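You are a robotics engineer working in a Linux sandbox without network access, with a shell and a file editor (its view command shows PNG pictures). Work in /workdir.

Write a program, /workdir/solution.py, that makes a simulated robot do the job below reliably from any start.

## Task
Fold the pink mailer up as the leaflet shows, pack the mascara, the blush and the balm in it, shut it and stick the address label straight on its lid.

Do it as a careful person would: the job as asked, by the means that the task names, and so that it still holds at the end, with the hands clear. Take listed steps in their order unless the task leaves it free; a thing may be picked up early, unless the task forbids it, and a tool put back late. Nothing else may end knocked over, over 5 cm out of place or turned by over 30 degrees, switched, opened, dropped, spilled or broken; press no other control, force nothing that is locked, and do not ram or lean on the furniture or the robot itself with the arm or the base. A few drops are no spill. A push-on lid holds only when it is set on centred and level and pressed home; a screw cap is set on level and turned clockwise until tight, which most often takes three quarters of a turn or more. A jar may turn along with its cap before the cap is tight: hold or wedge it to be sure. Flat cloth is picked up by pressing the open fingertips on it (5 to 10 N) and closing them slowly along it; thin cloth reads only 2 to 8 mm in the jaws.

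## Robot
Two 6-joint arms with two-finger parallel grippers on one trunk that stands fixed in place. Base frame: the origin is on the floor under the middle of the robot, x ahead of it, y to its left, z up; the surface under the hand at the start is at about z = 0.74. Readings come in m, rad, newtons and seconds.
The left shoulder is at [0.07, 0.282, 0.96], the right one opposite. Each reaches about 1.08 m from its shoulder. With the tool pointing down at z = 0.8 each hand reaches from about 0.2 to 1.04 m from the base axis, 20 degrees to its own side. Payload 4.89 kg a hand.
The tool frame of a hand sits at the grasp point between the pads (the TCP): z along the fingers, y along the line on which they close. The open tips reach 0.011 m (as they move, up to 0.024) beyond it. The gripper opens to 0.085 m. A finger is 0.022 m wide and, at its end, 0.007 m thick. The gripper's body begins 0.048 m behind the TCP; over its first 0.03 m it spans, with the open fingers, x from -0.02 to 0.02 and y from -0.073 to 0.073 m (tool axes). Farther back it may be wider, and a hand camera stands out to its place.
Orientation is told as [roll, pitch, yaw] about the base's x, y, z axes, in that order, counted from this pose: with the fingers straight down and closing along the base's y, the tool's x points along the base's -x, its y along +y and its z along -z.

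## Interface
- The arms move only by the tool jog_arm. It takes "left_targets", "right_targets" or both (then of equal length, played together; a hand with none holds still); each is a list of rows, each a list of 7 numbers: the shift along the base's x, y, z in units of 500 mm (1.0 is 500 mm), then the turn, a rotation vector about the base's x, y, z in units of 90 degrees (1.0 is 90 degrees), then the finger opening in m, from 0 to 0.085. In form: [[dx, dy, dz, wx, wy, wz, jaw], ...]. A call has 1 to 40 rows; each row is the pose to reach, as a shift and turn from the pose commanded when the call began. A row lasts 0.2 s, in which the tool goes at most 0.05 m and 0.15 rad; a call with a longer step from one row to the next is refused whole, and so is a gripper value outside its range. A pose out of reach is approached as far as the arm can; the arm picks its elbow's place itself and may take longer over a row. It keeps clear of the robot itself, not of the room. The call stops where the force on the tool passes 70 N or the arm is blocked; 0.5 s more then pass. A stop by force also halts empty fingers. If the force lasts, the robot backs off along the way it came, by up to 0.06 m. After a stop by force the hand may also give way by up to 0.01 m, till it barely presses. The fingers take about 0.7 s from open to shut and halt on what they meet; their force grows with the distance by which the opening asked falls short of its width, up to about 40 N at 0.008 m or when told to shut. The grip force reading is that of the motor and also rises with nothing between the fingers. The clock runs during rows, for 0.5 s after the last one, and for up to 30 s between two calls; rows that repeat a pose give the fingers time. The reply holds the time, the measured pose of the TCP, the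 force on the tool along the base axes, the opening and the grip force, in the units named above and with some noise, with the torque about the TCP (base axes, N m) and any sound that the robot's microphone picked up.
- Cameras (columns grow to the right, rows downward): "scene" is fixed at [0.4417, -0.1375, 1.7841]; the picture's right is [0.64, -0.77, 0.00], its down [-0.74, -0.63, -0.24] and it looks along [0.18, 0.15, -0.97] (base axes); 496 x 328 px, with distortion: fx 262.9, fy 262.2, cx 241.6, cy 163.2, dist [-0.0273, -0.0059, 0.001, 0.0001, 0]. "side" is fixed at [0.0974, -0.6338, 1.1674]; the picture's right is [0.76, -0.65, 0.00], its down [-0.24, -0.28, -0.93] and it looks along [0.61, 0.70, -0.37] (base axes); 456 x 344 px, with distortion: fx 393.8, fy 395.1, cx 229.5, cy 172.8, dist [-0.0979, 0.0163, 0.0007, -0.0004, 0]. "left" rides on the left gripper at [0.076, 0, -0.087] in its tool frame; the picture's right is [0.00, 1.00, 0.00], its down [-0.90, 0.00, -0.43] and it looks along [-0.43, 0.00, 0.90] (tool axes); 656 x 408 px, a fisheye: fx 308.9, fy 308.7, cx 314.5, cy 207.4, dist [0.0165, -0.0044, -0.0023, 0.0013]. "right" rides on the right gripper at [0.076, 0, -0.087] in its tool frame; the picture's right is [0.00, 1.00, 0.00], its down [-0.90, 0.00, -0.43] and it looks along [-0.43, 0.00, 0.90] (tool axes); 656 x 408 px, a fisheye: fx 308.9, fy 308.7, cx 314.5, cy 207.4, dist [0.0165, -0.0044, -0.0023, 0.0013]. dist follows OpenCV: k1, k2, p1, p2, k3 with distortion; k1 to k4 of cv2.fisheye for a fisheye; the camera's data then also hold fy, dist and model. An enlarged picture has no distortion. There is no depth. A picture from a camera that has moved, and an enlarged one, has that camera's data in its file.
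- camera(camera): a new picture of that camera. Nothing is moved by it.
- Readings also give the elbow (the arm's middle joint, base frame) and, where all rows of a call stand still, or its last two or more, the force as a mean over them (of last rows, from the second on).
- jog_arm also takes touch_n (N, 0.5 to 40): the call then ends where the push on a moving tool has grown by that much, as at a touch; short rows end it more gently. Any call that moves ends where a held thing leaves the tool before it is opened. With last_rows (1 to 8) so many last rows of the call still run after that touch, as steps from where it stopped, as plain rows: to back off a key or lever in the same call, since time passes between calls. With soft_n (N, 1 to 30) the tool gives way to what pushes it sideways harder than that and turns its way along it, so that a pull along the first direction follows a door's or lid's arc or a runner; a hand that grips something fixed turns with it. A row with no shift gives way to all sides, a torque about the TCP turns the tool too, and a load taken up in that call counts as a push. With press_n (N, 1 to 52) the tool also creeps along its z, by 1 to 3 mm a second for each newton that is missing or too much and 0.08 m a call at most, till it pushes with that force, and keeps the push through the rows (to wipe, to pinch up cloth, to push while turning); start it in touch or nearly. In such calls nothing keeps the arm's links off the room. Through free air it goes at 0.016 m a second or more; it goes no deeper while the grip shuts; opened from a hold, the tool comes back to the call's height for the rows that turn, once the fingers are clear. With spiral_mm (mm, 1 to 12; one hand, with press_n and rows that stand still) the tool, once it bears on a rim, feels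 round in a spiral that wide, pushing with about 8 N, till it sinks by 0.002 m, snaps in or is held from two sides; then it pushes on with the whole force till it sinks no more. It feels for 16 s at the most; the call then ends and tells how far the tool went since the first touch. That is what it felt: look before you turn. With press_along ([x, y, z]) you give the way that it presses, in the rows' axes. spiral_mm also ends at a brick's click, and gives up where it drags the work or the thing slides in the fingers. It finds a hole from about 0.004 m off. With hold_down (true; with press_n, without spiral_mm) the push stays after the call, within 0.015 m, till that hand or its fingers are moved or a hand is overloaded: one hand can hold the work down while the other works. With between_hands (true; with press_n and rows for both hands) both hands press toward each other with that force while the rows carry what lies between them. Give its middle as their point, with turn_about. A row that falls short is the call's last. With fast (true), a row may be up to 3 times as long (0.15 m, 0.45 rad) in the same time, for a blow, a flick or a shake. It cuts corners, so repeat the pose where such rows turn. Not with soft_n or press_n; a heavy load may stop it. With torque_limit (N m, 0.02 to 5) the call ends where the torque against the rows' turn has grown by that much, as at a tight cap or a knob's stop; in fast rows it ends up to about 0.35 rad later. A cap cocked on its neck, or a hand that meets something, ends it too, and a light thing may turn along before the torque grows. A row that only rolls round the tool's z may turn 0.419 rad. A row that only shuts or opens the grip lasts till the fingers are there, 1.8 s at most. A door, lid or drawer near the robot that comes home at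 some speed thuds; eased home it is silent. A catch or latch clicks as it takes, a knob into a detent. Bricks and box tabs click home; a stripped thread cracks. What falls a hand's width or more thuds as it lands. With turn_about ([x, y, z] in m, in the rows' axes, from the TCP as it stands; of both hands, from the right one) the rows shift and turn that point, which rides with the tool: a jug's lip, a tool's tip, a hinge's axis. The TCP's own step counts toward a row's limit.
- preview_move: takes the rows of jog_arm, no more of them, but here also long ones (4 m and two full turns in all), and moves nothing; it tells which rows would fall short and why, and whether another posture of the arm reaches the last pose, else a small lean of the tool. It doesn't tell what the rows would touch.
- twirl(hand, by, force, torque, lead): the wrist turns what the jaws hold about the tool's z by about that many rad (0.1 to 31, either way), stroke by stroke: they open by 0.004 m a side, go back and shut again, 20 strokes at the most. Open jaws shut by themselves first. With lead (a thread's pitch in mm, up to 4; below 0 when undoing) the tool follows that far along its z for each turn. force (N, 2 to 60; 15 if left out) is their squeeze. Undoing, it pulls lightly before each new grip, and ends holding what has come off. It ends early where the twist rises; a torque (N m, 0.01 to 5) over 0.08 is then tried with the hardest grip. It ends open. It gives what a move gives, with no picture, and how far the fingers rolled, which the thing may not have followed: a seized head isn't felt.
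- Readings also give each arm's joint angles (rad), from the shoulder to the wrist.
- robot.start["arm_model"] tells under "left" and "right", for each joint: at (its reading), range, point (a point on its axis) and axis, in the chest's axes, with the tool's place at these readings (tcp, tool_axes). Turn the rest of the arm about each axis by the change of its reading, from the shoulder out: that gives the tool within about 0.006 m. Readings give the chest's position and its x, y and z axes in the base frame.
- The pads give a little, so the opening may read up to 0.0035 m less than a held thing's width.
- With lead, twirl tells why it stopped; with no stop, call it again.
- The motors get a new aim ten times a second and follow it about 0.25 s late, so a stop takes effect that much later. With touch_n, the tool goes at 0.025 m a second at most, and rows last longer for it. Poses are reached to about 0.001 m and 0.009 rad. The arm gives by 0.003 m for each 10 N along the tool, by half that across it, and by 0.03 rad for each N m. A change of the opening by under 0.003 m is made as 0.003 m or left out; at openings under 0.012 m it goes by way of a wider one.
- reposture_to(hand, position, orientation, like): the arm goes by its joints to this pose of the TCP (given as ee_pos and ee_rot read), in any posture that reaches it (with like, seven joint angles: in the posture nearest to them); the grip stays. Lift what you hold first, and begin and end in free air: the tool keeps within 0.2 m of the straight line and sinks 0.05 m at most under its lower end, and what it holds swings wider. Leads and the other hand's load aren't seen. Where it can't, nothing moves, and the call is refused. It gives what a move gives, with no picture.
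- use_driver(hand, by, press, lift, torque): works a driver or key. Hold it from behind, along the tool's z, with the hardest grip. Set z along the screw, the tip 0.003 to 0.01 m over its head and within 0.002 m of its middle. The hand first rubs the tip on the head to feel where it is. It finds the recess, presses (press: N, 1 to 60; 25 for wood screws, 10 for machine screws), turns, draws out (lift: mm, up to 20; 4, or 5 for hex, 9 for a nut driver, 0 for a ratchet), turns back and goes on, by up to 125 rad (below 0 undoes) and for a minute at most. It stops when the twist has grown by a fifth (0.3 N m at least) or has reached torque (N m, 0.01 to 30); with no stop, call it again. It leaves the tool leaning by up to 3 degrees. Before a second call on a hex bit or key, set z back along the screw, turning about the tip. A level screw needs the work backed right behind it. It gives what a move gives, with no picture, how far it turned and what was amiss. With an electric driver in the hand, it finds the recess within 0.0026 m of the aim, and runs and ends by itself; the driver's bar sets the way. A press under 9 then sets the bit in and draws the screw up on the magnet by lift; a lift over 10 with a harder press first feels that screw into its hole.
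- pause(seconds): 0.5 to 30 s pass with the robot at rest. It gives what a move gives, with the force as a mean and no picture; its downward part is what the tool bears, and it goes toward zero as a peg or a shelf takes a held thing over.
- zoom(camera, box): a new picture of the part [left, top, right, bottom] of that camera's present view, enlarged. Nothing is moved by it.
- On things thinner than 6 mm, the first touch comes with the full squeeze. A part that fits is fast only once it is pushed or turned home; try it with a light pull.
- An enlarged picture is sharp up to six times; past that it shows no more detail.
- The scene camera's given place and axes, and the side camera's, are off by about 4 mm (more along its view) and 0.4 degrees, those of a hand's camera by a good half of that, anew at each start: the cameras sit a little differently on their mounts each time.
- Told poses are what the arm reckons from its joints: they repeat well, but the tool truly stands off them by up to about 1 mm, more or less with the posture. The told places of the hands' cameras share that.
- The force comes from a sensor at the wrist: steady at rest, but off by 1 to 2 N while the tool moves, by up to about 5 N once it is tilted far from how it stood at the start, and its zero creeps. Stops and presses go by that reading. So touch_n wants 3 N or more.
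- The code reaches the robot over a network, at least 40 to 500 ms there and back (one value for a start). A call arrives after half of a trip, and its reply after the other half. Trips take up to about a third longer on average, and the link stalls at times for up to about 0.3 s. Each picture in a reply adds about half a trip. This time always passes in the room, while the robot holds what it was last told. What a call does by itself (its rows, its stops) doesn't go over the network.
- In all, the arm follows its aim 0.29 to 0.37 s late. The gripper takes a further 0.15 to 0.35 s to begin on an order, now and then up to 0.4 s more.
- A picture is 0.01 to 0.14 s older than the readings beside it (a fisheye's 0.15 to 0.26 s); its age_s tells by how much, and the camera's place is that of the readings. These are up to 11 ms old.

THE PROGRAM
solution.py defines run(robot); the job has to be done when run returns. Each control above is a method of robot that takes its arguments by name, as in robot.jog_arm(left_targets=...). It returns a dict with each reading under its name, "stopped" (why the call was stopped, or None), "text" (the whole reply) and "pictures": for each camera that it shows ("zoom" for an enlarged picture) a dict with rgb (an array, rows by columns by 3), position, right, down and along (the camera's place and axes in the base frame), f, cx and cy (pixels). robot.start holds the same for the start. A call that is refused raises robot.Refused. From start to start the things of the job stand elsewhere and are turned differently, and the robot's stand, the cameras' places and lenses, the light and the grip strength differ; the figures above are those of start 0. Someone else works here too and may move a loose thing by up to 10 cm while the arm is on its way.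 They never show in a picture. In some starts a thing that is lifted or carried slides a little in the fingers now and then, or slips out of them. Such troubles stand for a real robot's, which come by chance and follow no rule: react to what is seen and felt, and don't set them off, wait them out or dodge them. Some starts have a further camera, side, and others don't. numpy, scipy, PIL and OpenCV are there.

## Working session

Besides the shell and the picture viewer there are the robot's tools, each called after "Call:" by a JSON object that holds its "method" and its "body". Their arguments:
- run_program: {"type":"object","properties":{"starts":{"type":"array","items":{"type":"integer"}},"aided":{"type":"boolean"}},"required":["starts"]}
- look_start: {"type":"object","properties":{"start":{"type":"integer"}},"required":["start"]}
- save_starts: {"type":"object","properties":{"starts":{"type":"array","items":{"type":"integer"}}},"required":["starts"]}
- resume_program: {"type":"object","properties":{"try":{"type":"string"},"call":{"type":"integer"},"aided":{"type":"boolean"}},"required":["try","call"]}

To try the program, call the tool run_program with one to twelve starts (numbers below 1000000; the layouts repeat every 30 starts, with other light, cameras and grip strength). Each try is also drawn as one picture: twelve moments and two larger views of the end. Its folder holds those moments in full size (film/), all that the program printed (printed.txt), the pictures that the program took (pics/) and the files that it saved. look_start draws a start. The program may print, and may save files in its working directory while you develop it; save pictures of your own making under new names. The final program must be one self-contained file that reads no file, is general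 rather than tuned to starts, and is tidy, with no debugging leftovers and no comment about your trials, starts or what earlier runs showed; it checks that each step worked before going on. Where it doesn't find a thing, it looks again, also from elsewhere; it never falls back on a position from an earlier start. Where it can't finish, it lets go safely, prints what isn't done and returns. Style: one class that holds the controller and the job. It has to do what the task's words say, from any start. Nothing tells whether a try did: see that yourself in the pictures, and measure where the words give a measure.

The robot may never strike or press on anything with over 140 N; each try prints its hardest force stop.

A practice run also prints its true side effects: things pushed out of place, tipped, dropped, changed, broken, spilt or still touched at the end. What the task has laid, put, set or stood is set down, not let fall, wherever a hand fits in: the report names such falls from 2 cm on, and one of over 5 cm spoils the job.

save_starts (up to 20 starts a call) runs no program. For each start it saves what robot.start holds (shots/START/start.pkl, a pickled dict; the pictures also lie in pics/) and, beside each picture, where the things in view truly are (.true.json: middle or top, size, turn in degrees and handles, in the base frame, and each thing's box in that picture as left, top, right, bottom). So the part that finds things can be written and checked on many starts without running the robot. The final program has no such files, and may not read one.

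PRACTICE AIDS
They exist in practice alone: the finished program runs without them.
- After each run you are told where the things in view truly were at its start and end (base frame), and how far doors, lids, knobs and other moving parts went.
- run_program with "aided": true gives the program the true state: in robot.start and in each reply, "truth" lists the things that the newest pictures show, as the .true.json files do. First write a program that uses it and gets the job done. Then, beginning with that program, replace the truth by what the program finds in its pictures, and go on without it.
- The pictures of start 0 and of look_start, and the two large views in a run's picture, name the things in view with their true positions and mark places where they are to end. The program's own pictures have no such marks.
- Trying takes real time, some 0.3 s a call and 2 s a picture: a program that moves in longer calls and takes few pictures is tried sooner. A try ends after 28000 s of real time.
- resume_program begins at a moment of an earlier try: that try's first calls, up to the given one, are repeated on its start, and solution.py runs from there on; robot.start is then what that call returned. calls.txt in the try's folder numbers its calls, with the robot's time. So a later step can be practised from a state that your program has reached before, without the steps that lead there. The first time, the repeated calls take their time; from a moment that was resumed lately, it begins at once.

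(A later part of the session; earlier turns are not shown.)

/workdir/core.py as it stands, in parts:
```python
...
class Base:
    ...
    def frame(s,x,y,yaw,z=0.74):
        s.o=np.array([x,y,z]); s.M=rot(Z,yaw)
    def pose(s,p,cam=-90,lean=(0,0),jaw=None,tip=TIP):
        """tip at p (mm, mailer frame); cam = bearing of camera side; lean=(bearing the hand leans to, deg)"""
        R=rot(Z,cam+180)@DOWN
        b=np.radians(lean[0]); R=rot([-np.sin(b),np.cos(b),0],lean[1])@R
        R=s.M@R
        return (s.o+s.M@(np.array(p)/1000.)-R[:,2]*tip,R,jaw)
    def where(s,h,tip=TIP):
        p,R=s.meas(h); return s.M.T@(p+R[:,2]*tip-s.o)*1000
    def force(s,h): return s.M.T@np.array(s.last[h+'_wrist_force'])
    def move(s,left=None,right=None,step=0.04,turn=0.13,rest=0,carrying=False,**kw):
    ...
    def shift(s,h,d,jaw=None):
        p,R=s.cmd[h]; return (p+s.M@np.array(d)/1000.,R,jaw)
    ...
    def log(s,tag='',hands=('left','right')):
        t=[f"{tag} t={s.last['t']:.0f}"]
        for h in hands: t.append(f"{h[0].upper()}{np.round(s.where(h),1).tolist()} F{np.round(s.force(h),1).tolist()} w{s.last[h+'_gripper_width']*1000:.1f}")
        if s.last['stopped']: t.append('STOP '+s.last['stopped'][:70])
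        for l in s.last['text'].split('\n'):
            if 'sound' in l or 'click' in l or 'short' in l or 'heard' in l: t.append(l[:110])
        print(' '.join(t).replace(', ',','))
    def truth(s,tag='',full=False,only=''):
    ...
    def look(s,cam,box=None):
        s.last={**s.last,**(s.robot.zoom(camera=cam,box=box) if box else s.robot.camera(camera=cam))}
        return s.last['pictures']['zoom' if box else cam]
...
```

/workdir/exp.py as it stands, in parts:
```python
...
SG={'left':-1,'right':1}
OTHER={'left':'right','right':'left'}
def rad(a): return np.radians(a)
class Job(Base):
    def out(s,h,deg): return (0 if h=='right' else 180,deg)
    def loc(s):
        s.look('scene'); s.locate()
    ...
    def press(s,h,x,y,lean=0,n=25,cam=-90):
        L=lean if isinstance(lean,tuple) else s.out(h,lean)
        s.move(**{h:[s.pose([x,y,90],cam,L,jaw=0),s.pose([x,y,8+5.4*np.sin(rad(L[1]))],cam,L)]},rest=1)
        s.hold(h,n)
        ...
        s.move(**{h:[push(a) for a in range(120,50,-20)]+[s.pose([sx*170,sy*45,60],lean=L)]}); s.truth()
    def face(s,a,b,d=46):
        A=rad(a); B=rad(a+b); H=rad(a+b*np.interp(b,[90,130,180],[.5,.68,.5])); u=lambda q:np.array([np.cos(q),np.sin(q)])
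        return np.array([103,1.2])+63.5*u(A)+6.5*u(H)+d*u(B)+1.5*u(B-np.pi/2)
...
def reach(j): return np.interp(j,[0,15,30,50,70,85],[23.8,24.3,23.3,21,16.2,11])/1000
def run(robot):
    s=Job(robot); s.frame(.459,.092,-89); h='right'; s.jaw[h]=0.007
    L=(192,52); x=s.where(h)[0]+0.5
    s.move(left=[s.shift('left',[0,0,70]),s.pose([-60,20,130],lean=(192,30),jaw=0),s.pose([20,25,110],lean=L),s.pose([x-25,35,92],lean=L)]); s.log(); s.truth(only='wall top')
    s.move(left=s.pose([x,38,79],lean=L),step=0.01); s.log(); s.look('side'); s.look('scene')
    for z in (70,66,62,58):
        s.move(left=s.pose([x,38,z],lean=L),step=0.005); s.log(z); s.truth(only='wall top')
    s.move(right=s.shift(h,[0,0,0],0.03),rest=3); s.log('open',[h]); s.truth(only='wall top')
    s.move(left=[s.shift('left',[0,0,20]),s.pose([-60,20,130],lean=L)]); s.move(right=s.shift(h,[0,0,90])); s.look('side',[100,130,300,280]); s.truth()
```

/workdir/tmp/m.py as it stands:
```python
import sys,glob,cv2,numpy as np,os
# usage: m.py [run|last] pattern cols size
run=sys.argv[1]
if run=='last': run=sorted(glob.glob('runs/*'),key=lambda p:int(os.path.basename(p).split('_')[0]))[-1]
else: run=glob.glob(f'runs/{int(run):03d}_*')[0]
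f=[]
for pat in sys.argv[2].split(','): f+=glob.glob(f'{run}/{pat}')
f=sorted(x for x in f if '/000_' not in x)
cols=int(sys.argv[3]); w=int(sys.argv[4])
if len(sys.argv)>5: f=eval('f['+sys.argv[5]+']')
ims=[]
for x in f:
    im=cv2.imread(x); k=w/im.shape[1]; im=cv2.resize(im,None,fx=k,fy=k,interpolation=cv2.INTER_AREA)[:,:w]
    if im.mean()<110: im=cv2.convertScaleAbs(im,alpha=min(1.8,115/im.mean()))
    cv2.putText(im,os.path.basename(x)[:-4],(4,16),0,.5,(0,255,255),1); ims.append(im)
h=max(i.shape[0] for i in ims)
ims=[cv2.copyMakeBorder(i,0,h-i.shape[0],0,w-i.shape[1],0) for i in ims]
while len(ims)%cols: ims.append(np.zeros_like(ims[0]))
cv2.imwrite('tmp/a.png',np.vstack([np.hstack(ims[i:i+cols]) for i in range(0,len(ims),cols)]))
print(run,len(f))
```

Call:
{"method": "resume_program", "body": {"try": "039_start0", "call": 101, "aided": true}}

```text
start 0: the program ran to its end; ended at 223 s after 12 calls; force stops 0; side effects: none; picture: runs/040_start0/film.png
truly, at the start (base frame, m): pink mailer middle [0.607, 0.121, 0.741], turned -96.0 degrees; mascara middle [0.802, 0.377, 0.749], turned -144.0 degrees; pink mailer inside top [0.611, 0.12, 0.743], turned -96.0 degrees; blush middle [0.52, 0.375, 0.748], turned -165.0 degrees; balm middle [0.535, -0.276, 0.748], turned 145.0 degrees; address label middle [0.731, -0.249, 0.815], turned -53.0 degrees; pink mailer left inner wall middle [0.629, 0.324, 0.741], turned to 0.0 degrees (shut 90.0, open 0.0); pink mailer left wall top middle [0.626, 0.29, 0.741], turned to 0.0 degrees (shut 90.0, open 0.0); pink mailer left back ear middle [0.712, 0.237, 0.741], turned to 0.0 degrees (shut 90.0, open 0.0); pink mailer left outer wall middle [0.622, 0.255, 0.741], turned to 0.0 degrees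 (shut 90.0, open 0.0); pink mailer right inner wall middle [0.585, -0.082, 0.741], turned to 0.0 degrees (shut 90.0, open 0.0); pink mailer right wall top middle [0.589, -0.048, 0.741], turned to 0.0 degrees (shut 90.0, open 0.0); label feeder middle [0.759, -0.229, 0.777], turned -53.0 degrees; pink mailer left lid wing middle [0.804, 0.215, 0.741], turned to 0.0 degrees (shut 90.0, open 0.0); pink mailer right outer wall middle [0.592, -0.013, 0.741], turned to 0.0 degrees (shut 90.0, open 0.0); pink mailer left front ear middle [0.53, 0.257, 0.741], turned to -0.0 degrees (shut 90.0, open 0.0)
truly, at the end (base frame, m): pink mailer middle [0.463, 0.09, 0.741], turned -91.0 degrees; mascara middle [0.802, 0.377, 0.749], turned -144.0 degrees; pink mailer inside top [0.467, 0.09, 0.743], turned -91.0 degrees; blush middle [0.52, 0.375, 0.748], turned -165.0 degrees; balm middle [0.535, -0.276, 0.748], turned 145.0 degrees; address label middle [0.731, -0.249, 0.815], turned -53.0 degrees; pink mailer right wall top middle [0.461, -0.01, 0.805], turned to 88.1 degrees (shut 90.0, open 0.0); pink mailer left lid wing middle [0.53, 0.204, 0.866], turned to 11.9 degrees (shut 90.0, open 0.0); pink mailer right lid wing middle [0.531, -0.026, 0.865], turned to 0.4 degrees (shut 90.0, open 0.0); pink mailer right inner wall middle [0.461, -0.006, 0.774], turned to 91.2 degrees (shut 90.0, open 0.0); pink mailer right outer wall middle [0.461, -0.013, 0.773], turned to 89.5 degrees (shut 90.0, open 0.0); pink mailer right front ear middle [0.426, -0.009, 0.773], turned to 89.5 degrees (shut 90.0, open 0.0); pink mailer lid middle [0.533, 0.089, 0.864], turned to -1.4 degrees (shut 90.0, open 0.0); pink mailer left back ear middle [0.502, 0.199, 0.773], turned to 70.1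 degrees (shut 90.0, open 0.0); pink mailer left front ear middle [0.428, 0.199, 0.773], turned to 72.0 degrees (shut 90.0, open 0.0); pink mailer tuck flap middle [0.539, 0.089, 0.952], turned to 1.3 degrees (shut 90.0, open 0.0)
truly, parts that move: pink mailer left inner wall turns from 90 (shut) to 0 (open) degrees: 0 at the start, 0 to 0 on the way, -0 at the end; pink mailer left wall top turns from 90 (shut) to 0 (open) degrees: 0 at the start, 0 to 0 on the way, 0 at the end; pink mailer left back ear turns from 90 (shut) to 0 (open) degrees: 0 at the start, 0 to 72.3 on the way, 70.1 at the end; pink mailer left outer wall turns from 90 (shut) to 0 (open) degrees: 0 at the start, 0 to 0.1 on the way, 0.1 at the end; pink mailer right inner wall turns from 90 (shut) to 0 (open) degrees: 0 at the start, 0 to 110.3 on the way, 91.2 at the end; pink mailer right wall top turns from 90 (shut) to 0 (open) degrees: 0 at the start, 0 to 88.5 on the way, 88.1 at the end; pink mailer left lid wing turns from 90 (shut) to 0 (open) degrees: 0 at the start, 0 to 11.9 on the way, 11.9 at the end; pink mailer right outer wall turns from 90 (shut) to 0 (open) degrees: 0 at the start, 0 to 90 on the way, 89.5 at the end
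 t=212 L[77.7,34.7,89.7] F[-1.0,0.1,-1.8] w0.0 R[100.2,-8.8,14.5] F[-0.1,-0.5,4.4] w9.7
     M[0.459, 0.092, 0.741] -89.0 tilt0 RIwall=110 ROwall=90 RWtop=70 Bwall=84 Fwall=91
 t=214 L[98.9,39.4,80.1] F[-12.2,4.7,2.1] w0.0 R[101.6,-9.4,14.1] F[9.4,-4.2,5.3] w9.2
70 t=215 L[99.3,39.9,72.3] F[-9.3,6.0,3.8] w0.0 R[101.9,-9.6,13.4] F[8.1,-4.1,2.2] w9.2
     M[0.458, 0.09, 0.742] -89.0 tilt0 RIwall=107 ROwall=90 RWtop=74 Bwall=83 Fwall=84
66 t=216 L[99.1,40.0,68.8] F[-7.5,6.3,5.8] w0.0 R[102.1,-9.8,13.2] F[7.5,-4.2,3.0] w9.7
     M[0.458, 0.09, 0.742] -89.0 tilt0 RIwall=104 ROwall=90 RWtop=76 Bwall=83 Fwall=84
62 t=217 L[99.2,40.0,68.3] F[-9.2,4.3,14.0] w0.0 R[102.2,-9.9,12.9] F[6.5,-3.5,0.5] w9.7
     M[0.458, 0.09, 0.742] -89.0 tilt0 RIwall=102 ROwall=90 RWtop=78 Bwall=84 Fwall=84
58 t=218 L[99.0,39.9,67.9] F[-9.2,4.0,23.2] w0.0 R[102.0,-9.9,12.7] F[5.5,-3.2,-0.3] w9.7 heard: click,click
     M[0.458, 0.09, 0.742] -89.0 tilt0 RIwall=100 ROwall=90 RWtop=80 Bwall=84 Fwall=84
open t=220 R[101.3,-11.0,12.1] F[4.2,-3.9,-2.8] w30.0
     M[0.459, 0.09, 0.742] -89.0 tilt0 RIwall=92 ROwall=90 RWtop=88 Bwall=84 Fwall=87
     M[0.463, 0.09, 0.741] -91.0 tilt0 RWtop=88 LLwing=12 RIwall=91 ROwall=90 RFear=90 lid=-1 LBear=70 LFear=72 Tflap=1
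```

```bash
cd /workdir; python3 tmp/m.py last 'pics/*.png' 3 500
```

```text
runs/040_start0 3
```

View /workdir/tmp/a.png

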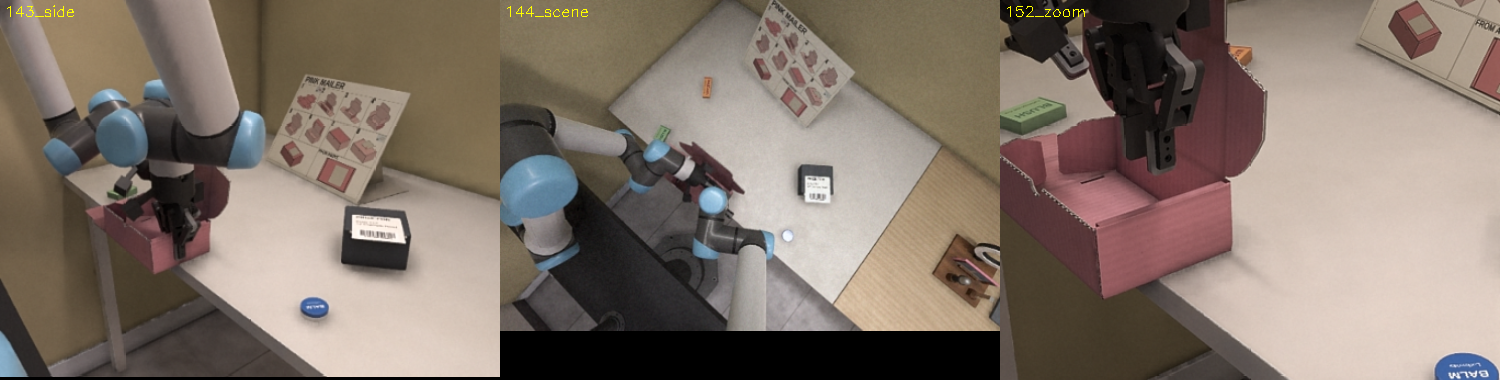

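```bash
cd /workdir
python3 - <<'E'
src=open('exp.py').read()
src=src[:src.index("def run(robot)")]+'''def run(robot):
    s=Job(robot); s.frame(.459,.092,-89); h='right'; s.jaw[h]=0.007
    for i in range(5):
        s.move(right=s.shift(h,[0,0,-3]),step=0.002); s.log(f"g{s.last[h+'_grasp_force']}",[h]); s.truth(only='wall top')
    for i in range(2):
        s.move(right=s.shift(h,[0,0,-2],0.004),step=0.001); s.log(f"g{s.last[h+'_grasp_force']}",[h]); s.truth(only='wall top')
    s.move(right=s.shift(h,[0,0,0],0.03),rest=3); s.log('open',[h]); s.truth(only='wall top')
'''
open('exp.py','w').write(src)
E
cat core.py exp.py > solution.py
```

```text
(no output)
```

Call:
{"method": "resume_program", "body": {"try": "039_start0", "call": 101, "aided": true}}

```text
start 0: the program ran to its end; ended at 219 s after 8 calls; force stops 0; side effects: gv box left back ear is still touched; gv box left front ear is still touched; gv box left dust is still touched; picture: runs/041_start0/film.png
truly, at the start (base frame, m): pink mailer middle [0.607, 0.121, 0.741], turned -96.0 degrees; mascara middle [0.802, 0.377, 0.749], turned -144.0 degrees; pink mailer inside top [0.611, 0.12, 0.743], turned -96.0 degrees; blush middle [0.52, 0.375, 0.748], turned -165.0 degrees; balm middle [0.535, -0.276, 0.748], turned 145.0 degrees; address label middle [0.731, -0.249, 0.815], turned -53.0 degrees; pink mailer left inner wall middle [0.629, 0.324, 0.741], turned to 0.0 degrees (shut 90.0, open 0.0); pink mailer left wall top middle [0.626, 0.29, 0.741], turned to 0.0 degrees (shut 90.0, open 0.0); pink mailer left back ear middle [0.712, 0.237, 0.741], turned to 0.0 degrees (shut 90.0, open 0.0); pink mailer left outer wall middle [0.622, 0.255, 0.741], turned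 to 0.0 degrees (shut 90.0, open 0.0); pink mailer right inner wall middle [0.585, -0.082, 0.741], turned to 0.0 degrees (shut 90.0, open 0.0); pink mailer right wall top middle [0.589, -0.048, 0.741], turned to 0.0 degrees (shut 90.0, open 0.0); label feeder middle [0.759, -0.229, 0.777], turned -53.0 degrees; pink mailer left lid wing middle [0.804, 0.215, 0.741], turned to 0.0 degrees (shut 90.0, open 0.0); pink mailer right outer wall middle [0.592, -0.013, 0.741], turned to 0.0 degrees (shut 90.0, open 0.0); pink mailer left front ear middle [0.53, 0.257, 0.741], turned to -0.0 degrees (shut 90.0, open 0.0)
truly, at the end (base frame, m): pink mailer middle [0.459, 0.09, 0.742], turned -89.0 degrees; mascara middle [0.802, 0.377, 0.749], turned -144.0 degrees; pink mailer inside top [0.463, 0.091, 0.743], turned -89.0 degrees; blush middle [0.52, 0.375, 0.748], turned -165.0 degrees; balm middle [0.535, -0.276, 0.748], turned 145.0 degrees; address label middle [0.731, -0.249, 0.815], turned -53.0 degrees; pink mailer right outer wall middle [0.46, -0.013, 0.773], turned to 89.8 degrees (shut 90.0, open 0.0); pink mailer right inner wall middle [0.46, -0.006, 0.776], turned to 105.7 degrees (shut 90.0, open 0.0); pink mailer right front ear middle [0.427, -0.01, 0.771], turned to 89.6 degrees (shut 90.0, open 0.0); pink mailer right wall top middle [0.46, -0.01, 0.806], turned to 73.4 degrees (shut 90.0, open 0.0); pink mailer left front ear middle [0.422, 0.198, 0.771], turned to 72.9 degrees (shut 90.0, open 0.0); pink mailer left back ear middle [0.493, 0.199, 0.772], turned to 72.3 degrees (shut 90.0, open 0.0); pink mailer left outer wall middle [0.456, 0.225, 0.742], turned to 0.1 degrees (shut 90.0, open 0.0); pink mailer left lid wing middle [0.518, 0.207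, 0.866], turned to 10.5 degrees (shut 90.0, open 0.0); pink mailer left wall top middle [0.456, 0.26, 0.742], turned to 0.0 degrees (shut 90.0, open 0.0); pink mailer front wall middle [0.398, 0.089, 0.773], turned to 91.2 degrees (shut 90.0, open 0.0)
truly, parts that move: pink mailer left inner wall turns from 90 (shut) to 0 (open) degrees: 0 at the start, 0 to 0 on the way, -0 at the end; pink mailer left wall top turns from 90 (shut) to 0 (open) degrees: 0 at the start, 0 to 0 on the way, 0 at the end; pink mailer left back ear turns from 90 (shut) to 0 (open) degrees: 0 at the start, 0 to 72.3 on the way, 72.3 at the end; pink mailer left outer wall turns from 90 (shut) to 0 (open) degrees: 0 at the start, 0 to 0.1 on the way, 0.1 at the end; pink mailer right inner wall turns from 90 (shut) to 0 (open) degrees: 0 at the start, 0 to 110.3 on the way, 105.7 at the end; pink mailer right wall top turns from 90 (shut) to 0 (open) degrees: 0 at the start, 0 to 73.4 on the way, 73.4 at the end; pink mailer left lid wing turns from 90 (shut) to 0 (open) degrees: 0 at the start, 0 to 10.5 on the way, 10.5 at the end; pink mailer right outer wall turns from 90 (shut) to 0 (open) degrees: 0 at the start, 0 to 90 on the way, 89.8 at the end
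g7.6 t=209 R[101.2,-8.9,13.9] F[5.4,-2.3,11.4] w9.2
     M[0.459, 0.09, 0.741] -89.0 tilt0 RIwall=110 ROwall=90 RWtop=70 Fwall=91
g8.8 t=210 R[101.2,-8.9,11.4] F[3.4,-0.4,12.2] w9.2
     M[0.459, 0.09, 0.741] -89.0 tilt0 RIwall=110 ROwall=90 RWtop=70 Fwall=91
g8.5 t=211 R[101.3,-8.6,8.7] F[3.7,-0.4,12.0] w9.2
     M[0.459, 0.09, 0.741] -89.0 tilt0 ROwall=90 RIwall=110 RWtop=70 Fwall=91
g8.2 t=212 R[101.5,-8.6,5.4] F[3.5,-0.3,11.7] w9.2
     M[0.459, 0.09, 0.741] -89.0 tilt0 ROwall=90 RIwall=110 RWtop=70 Fwall=91
g8.1 t=213 R[101.3,-8.7,3.2] F[4.1,-0.6,12.9] w9.2
     M[0.459, 0.09, 0.741] -89.0 tilt0 ROwall=90 RIwall=110 RWtop=70 Fwall=91
g20.9 t=215 R[101.4,-8.7,3.1] F[4.2,-0.7,16.9] w9.2
     M[0.459, 0.09, 0.741] -89.0 tilt0 ROwall=90 RIwall=110 RWtop=70 Fwall=91
g21.0 t=216 R[101.3,-8.7,3.1] F[5.5,-3.2,22.7] w9.2
     M[0.459, 0.091, 0.741] -89.0 tilt0 ROwall=90 RIwall=109 RWtop=71 Fwall=91
open t=219 R[101.3,-9.0,3.2] F[0.1,-0.0,0.1] w30.4
     M[0.459, 0.09, 0.742] -89.0 tilt0 ROwall=90 RIwall=106 RWtop=73 Fwall=91
```

```bash
cd /workdir
python3 - <<'E'
src=open('exp.py').read()
head=src[:src.index("    def face(s")]
new='''    def face(s,a,b,d):
        A=rad(a); B=rad(a+b); H=rad(a+min(99,b*np.interp(b,[60,125],[.6,.8]))); u=lambda q:np.array([np.cos(q),np.sin(q)])
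        return np.array([103,1.2])+63.5*u(A)+6.5*u(H)+d*u(B)+1.5*u(B-np.pi/2)
    def lift(s,h):
        sx=SG[h]; V=lambda x,y,z:np.array([sx*x,y,z]); L=lambda le:(90-sx*100,le)
        def lift(a,y=-50):
            A=rad(a); le=np.interp(a,[10,75],[45,10]); g=rad(le)
            edge=np.array([103+134*np.cos(A)+1.5*np.sin(A),1.2+134*np.sin(A)-1.5*np.cos(A)])
            p=edge-28*np.array([np.sin(g),np.cos(g)])+13*np.array([np.cos(g),-np.sin(g)])
            return s.pose(V(p[0],np.interp(a,[20,60],[y,-20]),p[1]),lean=L(le),jaw=0)
        s.move(**{h:[s.pose(V(200,-50,130),lean=L(45),jaw=0),s.pose(V(280,-50,40),lean=L(45)),s.pose(V(270,-50,-40),lean=L(45)),lift(-8)]})
        s.move(**{h:[lift(a) for a in range(0,76,5)]})
    def crease(s,h):
        sx=SG[h]
        def shut(a,b):
            c=s.face(a,b,46); return s.pose([sx*(c[0]+5.4),-20,c[1]],lean=s.out(h,12))
        s.move(**{h:[shut(90,b) for b in range(0,81,10)]},rest=1); s.log('creased',[h]); s.truth(only='wall top')
        s.move(**{h:[shut(80,60),shut(65,40),shut(50,20),s.pose([sx*190,-20,150],lean=s.out(h,12))]})
    def rollp(s,h,a,b):
        sx=SG[h]
        c=s.face(a,b,np.interp(b,[80,140,160,180],[42,55,56,51])); x=c[0]+np.interp(b,[70,100],[5,0]); jaw=float(np.clip(104.7-x,9.5,64)) if b>85 else 64
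        return s.pose([sx*(x+jaw/2),np.interp(b,[90,150],[-15,-28]),c[1]],jaw=jaw/1000,tip=reach(jaw))
    def nudge(s,h):
        sx=SG[h]; L=s.out(h,10)
        s.move(**{h:[s.pose([sx*70,-135,150],lean=L),s.pose([sx*40,-130,40],lean=L),s.pose([sx*40,-84,40],lean=L),s.pose([sx*40,-130,40],lean=L),s.pose([sx*70,-135,150],lean=L)]})
        L=s.out(h,20)
        s.move(**{h:[s.pose([sx*180,0,260],lean=L),s.pose([sx*60,215,260],lean=L),s.pose([sx*50,215,200],lean=L),s.pose([sx*50,115,215],lean=L),s.pose([sx*50,200,205],lean=L),s.pose([sx*60,200,260],lean=L),s.pose([sx*200,-10,220],lean=L)]}); s.truth('nudged',only='wall')
    def roll(s,h):
        sx=SG[h]
        s.move(**{h:[s.pose([sx*250,-15,160],jaw=.064)]+[s.rollp(h,a,b) for a,b in((20,20),(40,20),(55,22),(70,28),(82,38),(88,50),(90,65),(90,80))]}); s.log('over'); s.truth(only='wall top')
        for bs in((95,110,125),(135,145,152,158,164),(170,175,180)):
            s.move(**{h:[s.rollp(h,90,b) for b in bs]},step=0.004); s.log(f"{bs[-1]} g{s.last[h+'_grasp_force']}",[h]); s.truth(only='wall top')
            if s.force(h)[2]>20: return
        s.move(**{h:s.shift(h,[0,0,0],0.006)},rest=4); s.log(f"sq g{s.last[h+'_grasp_force']}",[h]); s.truth(only='wall top')
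    def seat(s,h):
        o=OTHER[h]; sx=SG[h]; L=lambda le:(90+sx*97,le); x=s.where(h)[0]; w=s.where(o)
        s.move(**{o:[s.shift(o,[0,0,110-w[2]]),s.pose([-sx*50,-5,130],lean=L(25),jaw=0),s.pose([sx*10,15,110],lean=L(60)),s.pose([x-sx*20,30,88],lean=L(60)),s.pose([x+sx*0,30,79],lean=L(60))]}); s.log('above')
        for z in (68,63,59):
            s.move(**{o:s.pose([x+sx*0,30,z],lean=L(60))},step=0.003); s.log(z); s.truth(only='wall top')
        s.move(**{h:s.shift(h,[0,0,0],0.025)},rest=3); s.log('open',[h]); s.truth(only='wall top')
        s.move(**{o:[s.shift(o,[0,0,25]),s.pose([-sx*60,0,140],lean=L(40))]}); s.move(**{h:s.shift(h,[0,0,90])}); s.look('side',[60,110,300,280]); s.truth()
    def upright(s,h):
        sx=SG[h]; cam=90-90*sx
        at=lambda z,j,x=114,le=0:s.pose([sx*x,0,z],cam=cam,lean=(-90,le),jaw=j/1000,tip=reach(j))
        s.move(**{h:[at(110,80),at(74,80)]},rest=1)
        s.move(**{h:[at(62,80),at(59,66,113,1),at(55,54,112,2),at(50,40,111,3),at(45,28,110,4),at(42,26,109,4)]},rest=1,step=0.002); s.log('upright',[h]); s.truth(only='wall')
def reach(j): return np.interp(j,[0,15,30,50,70,85],[23.8,24.3,23.3,21,16.2,11])/1000
def run(robot):
    s=Job(robot); s.loc()
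    s.move(left=s.pose([-220,-20,170],lean=(180,30)),right=[s.shift('right',[0,0,30],0),s.pose([90,-20,140],cam=-45)])
    s.press('right',35,0,12,cam=0); s.truth()
    s.lift('left'); s.crease('left'); s.roll('left'); s.seat('left')
'''
open('exp.py','w').write(head+new)
E
cat core.py exp.py > solution.py; tail -3 runs/040_start0/calls.txt
```

```text
111 221.9 s jog_arm
112 223.2 s jog_arm
113 223.3 s zoom
```

Call:
{"method": "resume_program", "body": {"try": "040_start0", "call": 113, "aided": true}}

```text
start 0: the program ran to its end; ended at 268 s after 19 calls; force stops 1, the hardest at 70 N; side effects: none; picture: runs/042_start0/film.png
truly, at the start (base frame, m): pink mailer middle [0.607, 0.121, 0.741], turned -96.0 degrees; mascara middle [0.802, 0.377, 0.749], turned -144.0 degrees; pink mailer inside top [0.611, 0.12, 0.743], turned -96.0 degrees; blush middle [0.52, 0.375, 0.748], turned -165.0 degrees; balm middle [0.535, -0.276, 0.748], turned 145.0 degrees; address label middle [0.731, -0.249, 0.815], turned -53.0 degrees; pink mailer left inner wall middle [0.629, 0.324, 0.741], turned to 0.0 degrees (shut 90.0, open 0.0); pink mailer left wall top middle [0.626, 0.29, 0.741], turned to 0.0 degrees (shut 90.0, open 0.0); pink mailer left back ear middle [0.712, 0.237, 0.741], turned to 0.0 degrees (shut 90.0, open 0.0); pink mailer left outer wall middle [0.622, 0.255, 0.741], turned to 0.0 degrees (shut 90.0, open 0.0); pink mailer right inner wall middle [0.585, -0.082, 0.741], turned to 0.0 degrees (shut 90.0, open 0.0); pink mailer right wall top middle [0.589, -0.048, 0.741], turned to 0.0 degrees (shut 90.0, open 0.0); label feeder middle [0.759, -0.229, 0.777], turned -53.0 degrees; pink mailer left lid wing middle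 [0.804, 0.215, 0.741], turned to 0.0 degrees (shut 90.0, open 0.0); pink mailer right outer wall middle [0.592, -0.013, 0.741], turned to 0.0 degrees (shut 90.0, open 0.0); pink mailer left front ear middle [0.53, 0.257, 0.741], turned to -0.0 degrees (shut 90.0, open 0.0)
truly, at the end (base frame, m): pink mailer middle [0.474, 0.093, 0.741], turned -89.0 degrees; mascara middle [0.802, 0.377, 0.749], turned -144.0 degrees; pink mailer inside top [0.478, 0.093, 0.743], turned -89.0 degrees; blush middle [0.52, 0.375, 0.748], turned -165.0 degrees; balm middle [0.535, -0.276, 0.748], turned 145.0 degrees; address label middle [0.731, -0.249, 0.815], turned -53.0 degrees; pink mailer left front ear middle [0.44, 0.196, 0.771], turned to 84.2 degrees (shut 90.0, open 0.0); pink mailer right lid wing middle [0.543, -0.022, 0.865], turned to 0.8 degrees (shut 90.0, open 0.0); pink mailer right wall top middle [0.475, -0.007, 0.805], turned to 88.0 degrees (shut 90.0, open 0.0); pink mailer left lid wing middle [0.536, 0.209, 0.866], turned to 12.0 degrees (shut 90.0, open 0.0); pink mailer lid middle [0.542, 0.094, 0.864], turned to -0.7 degrees (shut 90.0, open 0.0); pink mailer left back ear middle [0.51, 0.203, 0.773], turned to 70.1 degrees (shut 90.0, open 0.0); pink mailer right inner wall middle [0.475, -0.003, 0.774], turned to 91.4 degrees (shut 90.0, open 0.0); pink mailer right outer wall middle [0.475, -0.01, 0.773], turned to 89.6 degrees (shut 90.0, open 0.0); pink mailer tuck flap middle [0.547, 0.094, 0.952], turned to 1.0 degrees (shut 90.0, open 0.0); pink mailer left outer wall middle [0.473, 0.227, 0.749], turned to 14.6 degrees (shut 90.0, open 0.0)
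truly, parts that move: pink mailer left inner wall turns from 90 (shut) to 0 (open) degrees: 0 at the start, -0.2 to 10.5 on the way, 0.3 at the end; pink mailer left wall top turns from 90 (shut) to 0 (open) degrees: 0 at the start, 0 to 68.4 on the way, 29.2 at the end; pink mailer left back ear turns from 90 (shut) to 0 (open) degrees: 0 at the start, 0 to 73.2 on the way, 70.1 at the end; pink mailer left outer wall turns from 90 (shut) to 0 (open) degrees: 0 at the start, 0 to 28 on the way, 14.6 at the end; pink mailer right inner wall turns from 90 (shut) to 0 (open) degrees: 0 at the start, 0 to 110.3 on the way, 91.4 at the end; pink mailer right wall top turns from 90 (shut) to 0 (open) degrees: 0 at the start, 0 to 88.5 on the way, 88 at the end; pink mailer left lid wing turns from 90 (shut) to 0 (open) degrees: 0 at the start, 0 to 12 on the way, 12 at the end; pink mailer right outer wall turns from 90 (shut) to 0 (open) degrees: 0 at the start, 0 to 90 on the way, 89.6 at the end
     M[0.463, 0.091, 0.741] -91.0 tilt0 RIwall=91 ROwall=90 RFear=90 RWtop=88 Bwall=87 Fwall=87 lid=-1 LFear=72 LBear=70
creased t=241 L[-58.1,-19.5,78.1] F[-0.9,-0.1,-0.3] w0.0
     M[0.467, 0.09, 0.741] -93.0 tilt0 RIwall=91 ROwall=90 RWtop=88 Bwall=87 Fwall=87
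over t=247 L[-92.0,-14.2,71.5] F[-0.6,-0.1,0.1] w63.6 R[34.4,3.0,4.6] F[1.0,-0.4,25.6] w0.0
     M[0.467, 0.09, 0.741] -93.0 tilt0 RIwall=91 ROwall=90 RWtop=88 Bwall=87 Fwall=87 LOwall=17
125 g0.5 t=250 L[-79.1,-17.6,46.5] F[0.0,-0.7,0.0] w53.6 STOP stopped in row 13 (right hand): the force on the tool passed its limit
     M[0.467, 0.091, 0.741] -93.0 tilt0 RIwall=91 ROwall=90 RWtop=88 Fwall=91 Bwall=87 LOwall=14 LWtop=29
164 g12.0 t=253 L[-91.3,-26.1,19.7] F[2.5,0.5,22.5] w35.1
     M[0.467, 0.091, 0.743] -93.0 tilt4 RIwall=91 ROwall=90 LOwall=14 RWtop=88 Bwall=86 Fwall=91 LWtop=29
above t=259 L[-91.6,-27.2,19.4] F[2.8,-2.5,23.1] w35.1 R[-90.7,31.3,79.1] F[-1.0,-1.2,0.1] w0.0
68 t=260 L[-91.5,-26.6,19.6] F[3.6,-1.8,24.1] w35.1 R[-91.1,31.4,68.4] F[-1.7,-1.1,0.9] w0.0
     M[0.476, 0.094, 0.746] -88.0 tilt5 LOwall=15 Bwall=87 LWtop=29 Fwall=91
63 t=261 L[-91.6,-26.8,19.5] F[3.1,-2.3,24.4] w35.1 R[-91.0,30.9,62.9] F[-1.1,-1.7,0.4] w0.0
     M[0.476, 0.094, 0.745] -88.0 tilt5 LOwall=15 Bwall=87 LWtop=29 Fwall=91
59 t=262 L[-91.6,-26.6,19.5] F[3.5,-2.1,24.5] w35.1 R[-91.0,31.1,59.0] F[-1.2,-1.6,0.9] w0.0
     M[0.476, 0.094, 0.745] -88.0 tilt5 LOwall=15 Bwall=87 LWtop=29 Fwall=91 RIwall=91
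open t=264 L[-91.7,-26.8,19.5] F[3.2,-2.1,23.9] w35.1
     M[0.476, 0.094, 0.745] -88.0 tilt5 LOwall=15 Bwall=87 LWtop=29 Fwall=91 RIwall=91
     M[0.474, 0.093, 0.741] -89.0 tilt0 LFear=84 RLwing=1 RWtop=88 LLwing=12 lid=-1 LBear=70 RIwall=91 ROwall=90 Tflap=1 LOwall=15
```

View /workdir/runs/042_start0/film.png

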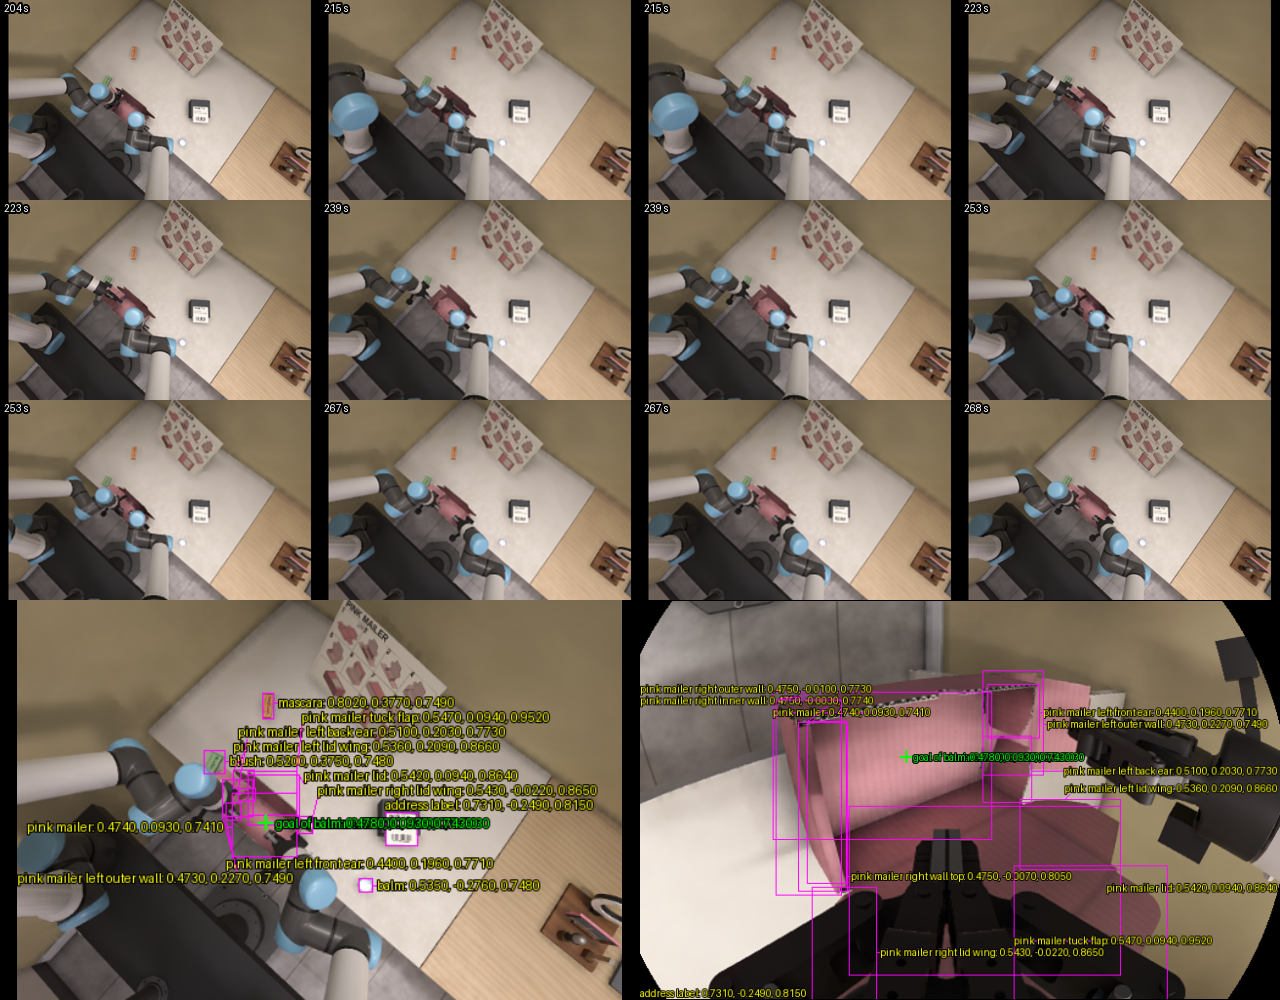

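```bash
cd /workdir; python3 - <<'E'
src=open('exp.py').read()
src=src.replace("def lift(a,y=-50)","def lift(a,y=-44)").replace("V(200,-50,130)","V(200,-44,130)").replace("V(280,-50,40)","V(280,-44,40)").replace("V(270,-50,-40)","V(270,-44,-40)")
src=src.replace("        s.move(**{h:[lift(a) for a in range(0,76,5)]})\n","        s.move(**{h:[lift(a) for a in range(0,31,5)]}); s.log('lift'); s.look('scene'); s.truth(only='wall top')\n        s.move(**{h:[lift(a) for a in range(35,76,5)]}); s.log('lift'); s.truth(only='wall top')\n")
src=src.replace("s.press('right',35,0,12,cam=0); s.truth()","s.press('right',30,-5,25,cam=0); s.log(); s.loc(); s.truth()")
src=src.replace("s.roll('left'); s.seat('left')","s.roll('left') or s.seat('left')").replace("if s.force(h)[2]>20: return","if s.force(h)[2]>20 or s.last['stopped']: return 1")
open('exp.py','w').write(src)
E
cat core.py exp.py > solution.py
```

```text
(no output)
```

Call:
{"method": "resume_program", "body": {"try": "040_start0", "call": 113, "aided": true}}

```text
start 0: the program ran to its end; ended at 282 s after 25 calls; force stops 0; side effects: none; picture: runs/043_start0/film.png
truly, at the start (base frame, m): pink mailer middle [0.607, 0.121, 0.741], turned -96.0 degrees; mascara middle [0.802, 0.377, 0.749], turned -144.0 degrees; pink mailer inside top [0.611, 0.12, 0.743], turned -96.0 degrees; blush middle [0.52, 0.375, 0.748], turned -165.0 degrees; balm middle [0.535, -0.276, 0.748], turned 145.0 degrees; address label middle [0.731, -0.249, 0.815], turned -53.0 degrees; pink mailer left inner wall middle [0.629, 0.324, 0.741], turned to 0.0 degrees (shut 90.0, open 0.0); pink mailer left wall top middle [0.626, 0.29, 0.741], turned to 0.0 degrees (shut 90.0, open 0.0); pink mailer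 left back ear middle [0.712, 0.237, 0.741], turned to 0.0 degrees (shut 90.0, open 0.0); pink mailer left outer wall middle [0.622, 0.255, 0.741], turned to 0.0 degrees (shut 90.0, open 0.0); pink mailer right inner wall middle [0.585, -0.082, 0.741], turned to 0.0 degrees (shut 90.0, open 0.0); pink mailer right wall top middle [0.589, -0.048, 0.741], turned to 0.0 degrees (shut 90.0, open 0.0); label feeder middle [0.759, -0.229, 0.777], turned -53.0 degrees; pink mailer left lid wing middle [0.804, 0.215, 0.741], turned to 0.0 degrees (shut 90.0, open 0.0); pink mailer right outer wall middle [0.592, -0.013, 0.741], turned to 0.0 degrees (shut 90.0, open 0.0); pink mailer left front ear middle [0.53, 0.257, 0.741], turned to -0.0 degrees (shut 90.0, open 0.0)
truly, at the end (base frame, m): pink mailer middle [0.476, 0.094, 0.741], turned -81.0 degrees; mascara middle [0.802, 0.377, 0.749], turned -144.0 degrees; pink mailer inside top [0.48, 0.094, 0.743], turned -81.0 degrees; blush middle [0.52, 0.375, 0.748], turned -165.0 degrees; balm middle [0.535, -0.276, 0.748], turned 145.0 degrees; address label middle [0.731, -0.249, 0.815], turned -53.0 degrees; pink mailer left lid wing middle [0.521, 0.217, 0.866], turned to 12.0 degrees (shut 90.0, open 0.0); pink mailer left front ear middle [0.425, 0.196, 0.772], turned to 72.1 degrees (shut 90.0, open 0.0); pink mailer right wall top middle [0.491, -0.005, 0.805], turned to 87.9 degrees (shut 90.0, open 0.0); pink mailer right lid wing middle [0.56, -0.01, 0.865], turned to 0.4 degrees (shut 90.0, open 0.0); pink mailer left back ear middle [0.496, 0.207, 0.773], turned to 70.1 degrees (shut 90.0, open 0.0); pink mailer lid middle [0.543, 0.104, 0.864], turned to -1.0 degrees (shut 90.0, open 0.0); pink mailer right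 front ear middle [0.458, -0.01, 0.772], turned to 89.5 degrees (shut 90.0, open 0.0); pink mailer left outer wall middle [0.456, 0.227, 0.744], turned to 4.0 degrees (shut 90.0, open 0.0); pink mailer right inner wall middle [0.491, -0.001, 0.774], turned to 91.4 degrees (shut 90.0, open 0.0); pink mailer right outer wall middle [0.492, -0.008, 0.773], turned to 89.6 degrees (shut 90.0, open 0.0)
truly, parts that move: pink mailer left inner wall turns from 90 (shut) to 0 (open) degrees: 0 at the start, -1.3 to 12.3 on the way, -1.2 at the end; pink mailer left wall top turns from 90 (shut) to 0 (open) degrees: 0 at the start, 0 to 25.1 on the way, 25.1 at the end; pink mailer left back ear turns from 90 (shut) to 0 (open) degrees: 0 at the start, 0 to 70.2 on the way, 70.1 at the end; pink mailer left outer wall turns from 90 (shut) to 0 (open) degrees: 0 at the start, 0 to 16.3 on the way, 4 at the end; pink mailer right inner wall turns from 90 (shut) to 0 (open) degrees: 0 at the start, 0 to 91.4 on the way, 91.4 at the end; pink mailer right wall top turns from 90 (shut) to 0 (open) degrees: 0 at the start, 0 to 88.1 on the way, 87.9 at the end; pink mailer left lid wing turns from 90 (shut) to 0 (open) degrees: 0 at the start, 0 to 12 on the way, 12 at the end; pink mailer right outer wall turns from 90 (shut) to 0 (open) degrees: 0 at the start, 0 to 89.6 on the way, 89.6 at the end
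6,-4.8,6.9] F[1.4,-4.8,24.6] w0.0
     M[0.463, 0.091, 0.741] -91.0 tilt0 RIwall=91 ROwall=90 RFear=90 RWtop=88 Fwall=87 RBear=90 Bwall=87 lid=-1 LFear=72
lift t=237 L[-215.3,-37.8,36.9] F[-2.0,-0.5,-3.1] w0.0 R[30.7,-4.6,6.8] F[0.7,-4.3,24.3] w0.0
     M[0.463, 0.091, 0.741] -91.0 tilt0 LIwall=12 RIwall=91 ROwall=90 RWtop=88 Fwall=87 Bwall=87 LWtop=13 LOwall=16
lift t=240 L[-146.8,-19.2,100.8] F[-0.6,-0.2,-1.0] w0.0 R[30.3,-4.4,6.9] F[1.2,-3.2,24.4] w0.0
     M[0.464, 0.091, 0.741] -91.0 tilt0 RIwall=91 ROwall=90 RWtop=88 Fwall=87 Bwall=87 LIwall=-1
creased t=242 L[-58.3,-19.6,78.6] F[-0.7,-0.1,-0.5] w0.0
     M[0.464, 0.091, 0.741] -91.0 tilt0 RIwall=91 ROwall=90 RWtop=88 Fwall=87 Bwall=87
over t=248 L[-91.8,-14.0,71.7] F[-0.7,-0.3,-0.2] w63.6 R[30.2,-4.3,6.9] F[0.8,-3.1,24.3] w0.0
     M[0.464, 0.091, 0.741] -91.0 tilt0 RIwall=91 ROwall=90 RWtop=88 Fwall=87 Bwall=87
125 g1.7 t=252 L[-79.0,-20.3,34.0] F[-0.6,3.6,4.4] w54.7
     M[0.464, 0.091, 0.742] -91.0 tilt2 RIwall=91 ROwall=90 RWtop=88 Fwall=89 Bwall=88 LOwall=4
164 g11.8 t=254 L[-93.6,-25.1,14.2] F[-3.9,5.6,7.6] w37.7
     M[0.464, 0.091, 0.743] -91.0 tilt5 RIwall=91 LOwall=4 ROwall=90 RWtop=88 Fwall=89 Bwall=88
180 g11.1 t=256 L[-99.7,-25.9,14.5] F[-2.0,3.1,3.7] w35.1
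     M[0.464, 0.091, 0.743] -91.0 tilt5 LOwall=4 RIwall=91 ROwall=90 RWtop=88 Fwall=88 Bwall=88
sq g11.2 t=263 L[-99.7,-26.2,14.5] F[-1.7,2.7,4.1] w35.1
     M[0.464, 0.091, 0.743] -91.0 tilt5 LOwall=4 RIwall=91 ROwall=90 RWtop=88 Fwall=88 Bwall=88
above t=268 L[-100.0,-26.9,14.1] F[0.7,0.0,2.4] w35.1 R[-99.7,29.4,69.3] F[-1.0,-0.3,0.2] w0.0
68 t=269 L[-99.9,-26.9,14.0] F[0.2,-0.3,2.8] w35.1 R[-100.2,30.4,67.7] F[-1.0,-0.1,-0.2] w0.0
     M[0.477, 0.097, 0.744] -82.0 tilt5 LOwall=4 LWtop=25 Bwall=88 LIwall=-1 Fwall=89
63 t=270 L[-99.9,-26.9,13.9] F[-0.1,-0.1,3.1] w35.1 R[-100.1,30.4,62.8] F[-1.3,-0.4,0.1] w0.0
     M[0.477, 0.097, 0.744] -82.0 tilt5 LOwall=4 LWtop=25 Bwall=88 LIwall=-1 Fwall=89
59 t=272 L[-99.9,-26.9,13.9] F[0.1,0.0,2.6] w35.1 R[-100.0,30.3,59.0] F[-1.3,-0.0,0.6] w0.0
     M[0.477, 0.097, 0.744] -82.0 tilt5 LOwall=4 LWtop=25 Bwall=88 LIwall=-1 Fwall=89
open t=278 L[-99.9,-27.0,13.9] F[-0.0,0.1,2.8] w35.1
     M[0.477, 0.097, 0.744] -82.0 tilt5 LOwall=4 LWtop=25 Bwall=88 LIwall=-1 Fwall=90
RESUME stopped in row 3 (left hand): the held thing left the tool; the commanded pose is now the measured one
     M[0.476, 0.094, 0.741] -81.0 tilt0 LLwing=12 LFear=72 RWtop=88 LBear=70 lid=-1 RFear=90 LOwall=4 RIwall=91 ROwall=90
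```

```bash
cd /workdir
python3 - <<'E'
src=open('exp.py').read()
a=src.index("    def lift(s,h):"); b=src.index("    def crease")
src=src[:a]+'''    def liftp(s,h,a,y=-44):
        sx=SG[h]; A=rad(a); le=np.interp(a,[10,75],[45,10]); g=rad(le)
        edge=np.array([103+134*np.cos(A)+1.5*np.sin(A),1.2+134*np.sin(A)-1.5*np.cos(A)])
        p=edge-np.interp(a,[75,95],[28,40])*np.array([np.sin(g),np.cos(g)])+13*np.array([np.cos(g),-np.sin(g)])
        return s.pose([sx*p[0],np.interp(a,[30,70],[y,-20]),p[1]],lean=(90-sx*100,le),jaw=0)
    def lift(s,h,to=75):
        sx=SG[h]; V=lambda x,y,z:np.array([sx*x,y,z]); L=(90-sx*100,45)
        s.move(**{h:[s.pose(V(200,-44,130),lean=L,jaw=0),s.pose(V(280,-44,40),lean=L),s.pose(V(270,-44,-40),lean=L),s.liftp(h,-8)]})
        s.move(**{h:[s.liftp(h,a) for a in range(0,to+1,5)]}); s.log('lift',[h]); s.truth(only='wall top')
'''+src[b:]
src=src.replace("""    def roll(s,h):
        sx=SG[h]
        s.move(**{h:[s.pose([sx*250,-15,160],jaw=.064)]+[s.rollp(h,a,b) for a,b in((20,20),(40,20),(55,22),(70,28),(82,38),(88,50),(90,65),(90,80))]}); s.log('over')""","""    def roll(s,h,first):
        sx=SG[h]
        if first: path=[s.pose([sx*250,-15,160],jaw=.064)]+[s.rollp(h,a,b) for a,b in((20,20),(40,20),(55,22),(70,28),(82,38))]
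        else: path=[s.pose([sx*260,-44,160],lean=s.out(h,35),jaw=0),s.pose([sx*265,-44,30],lean=s.out(h,40))]+[s.liftp(h,a) for a in range(15,76,10)]+[s.rollp(h,a,b) for a,b in((80,10),(86,25),(88,38))]
        s.move(**{h:path+[s.rollp(h,a,b) for a,b in((88,50),(90,65),(90,80))]}); s.log('over')""")
src=src.replace("at(59,66,113,1),at(55,54,112,2),at(50,40,111,3),at(45,28,110,4),at(42,26,109,4)","at(59,66,110,1),at(55,54,105,2),at(50,40,102,3),at(45,28,101,4),at(42,26,101,4)")
src=src[:src.index("def run(robot)")]+'''def run(robot):
    s=Job(robot); s.loc()
    s.lift('left',95); s.move(left=[s.liftp('left',a) for a in (70,50,30)]+[s.pose([-230,-30,160],lean=(180,30))]); s.truth()
    s.move(right=[s.shift('right',[0,0,90]),s.pose([200,-30,140],lean=(0,40))],left=s.pose([-100,0,170],cam=-135))
    s.press('left',-35,5,15,cam=180)
    s.lift('right'); s.crease('right'); s.nudge('right')
    s.move(left=s.shift('left',[0,0,120])); s.loc()
    s.upright('left'); s.truth()
    if s.roll('right',True): return
    s.seat('right'); s.loc()
    s.move(left=s.pose([-220,-20,170],lean=(180,30)),right=[s.shift('right',[0,0,30],0),s.pose([90,-20,140],cam=-45)])
    s.press('right',30,-5,25,cam=0); s.loc(); s.truth()
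    s.roll('left',False) or s.seat('left')
'''
open('exp.py','w').write(src)
E
cat core.py exp.py > solution.py
```

```text
(no output)
```

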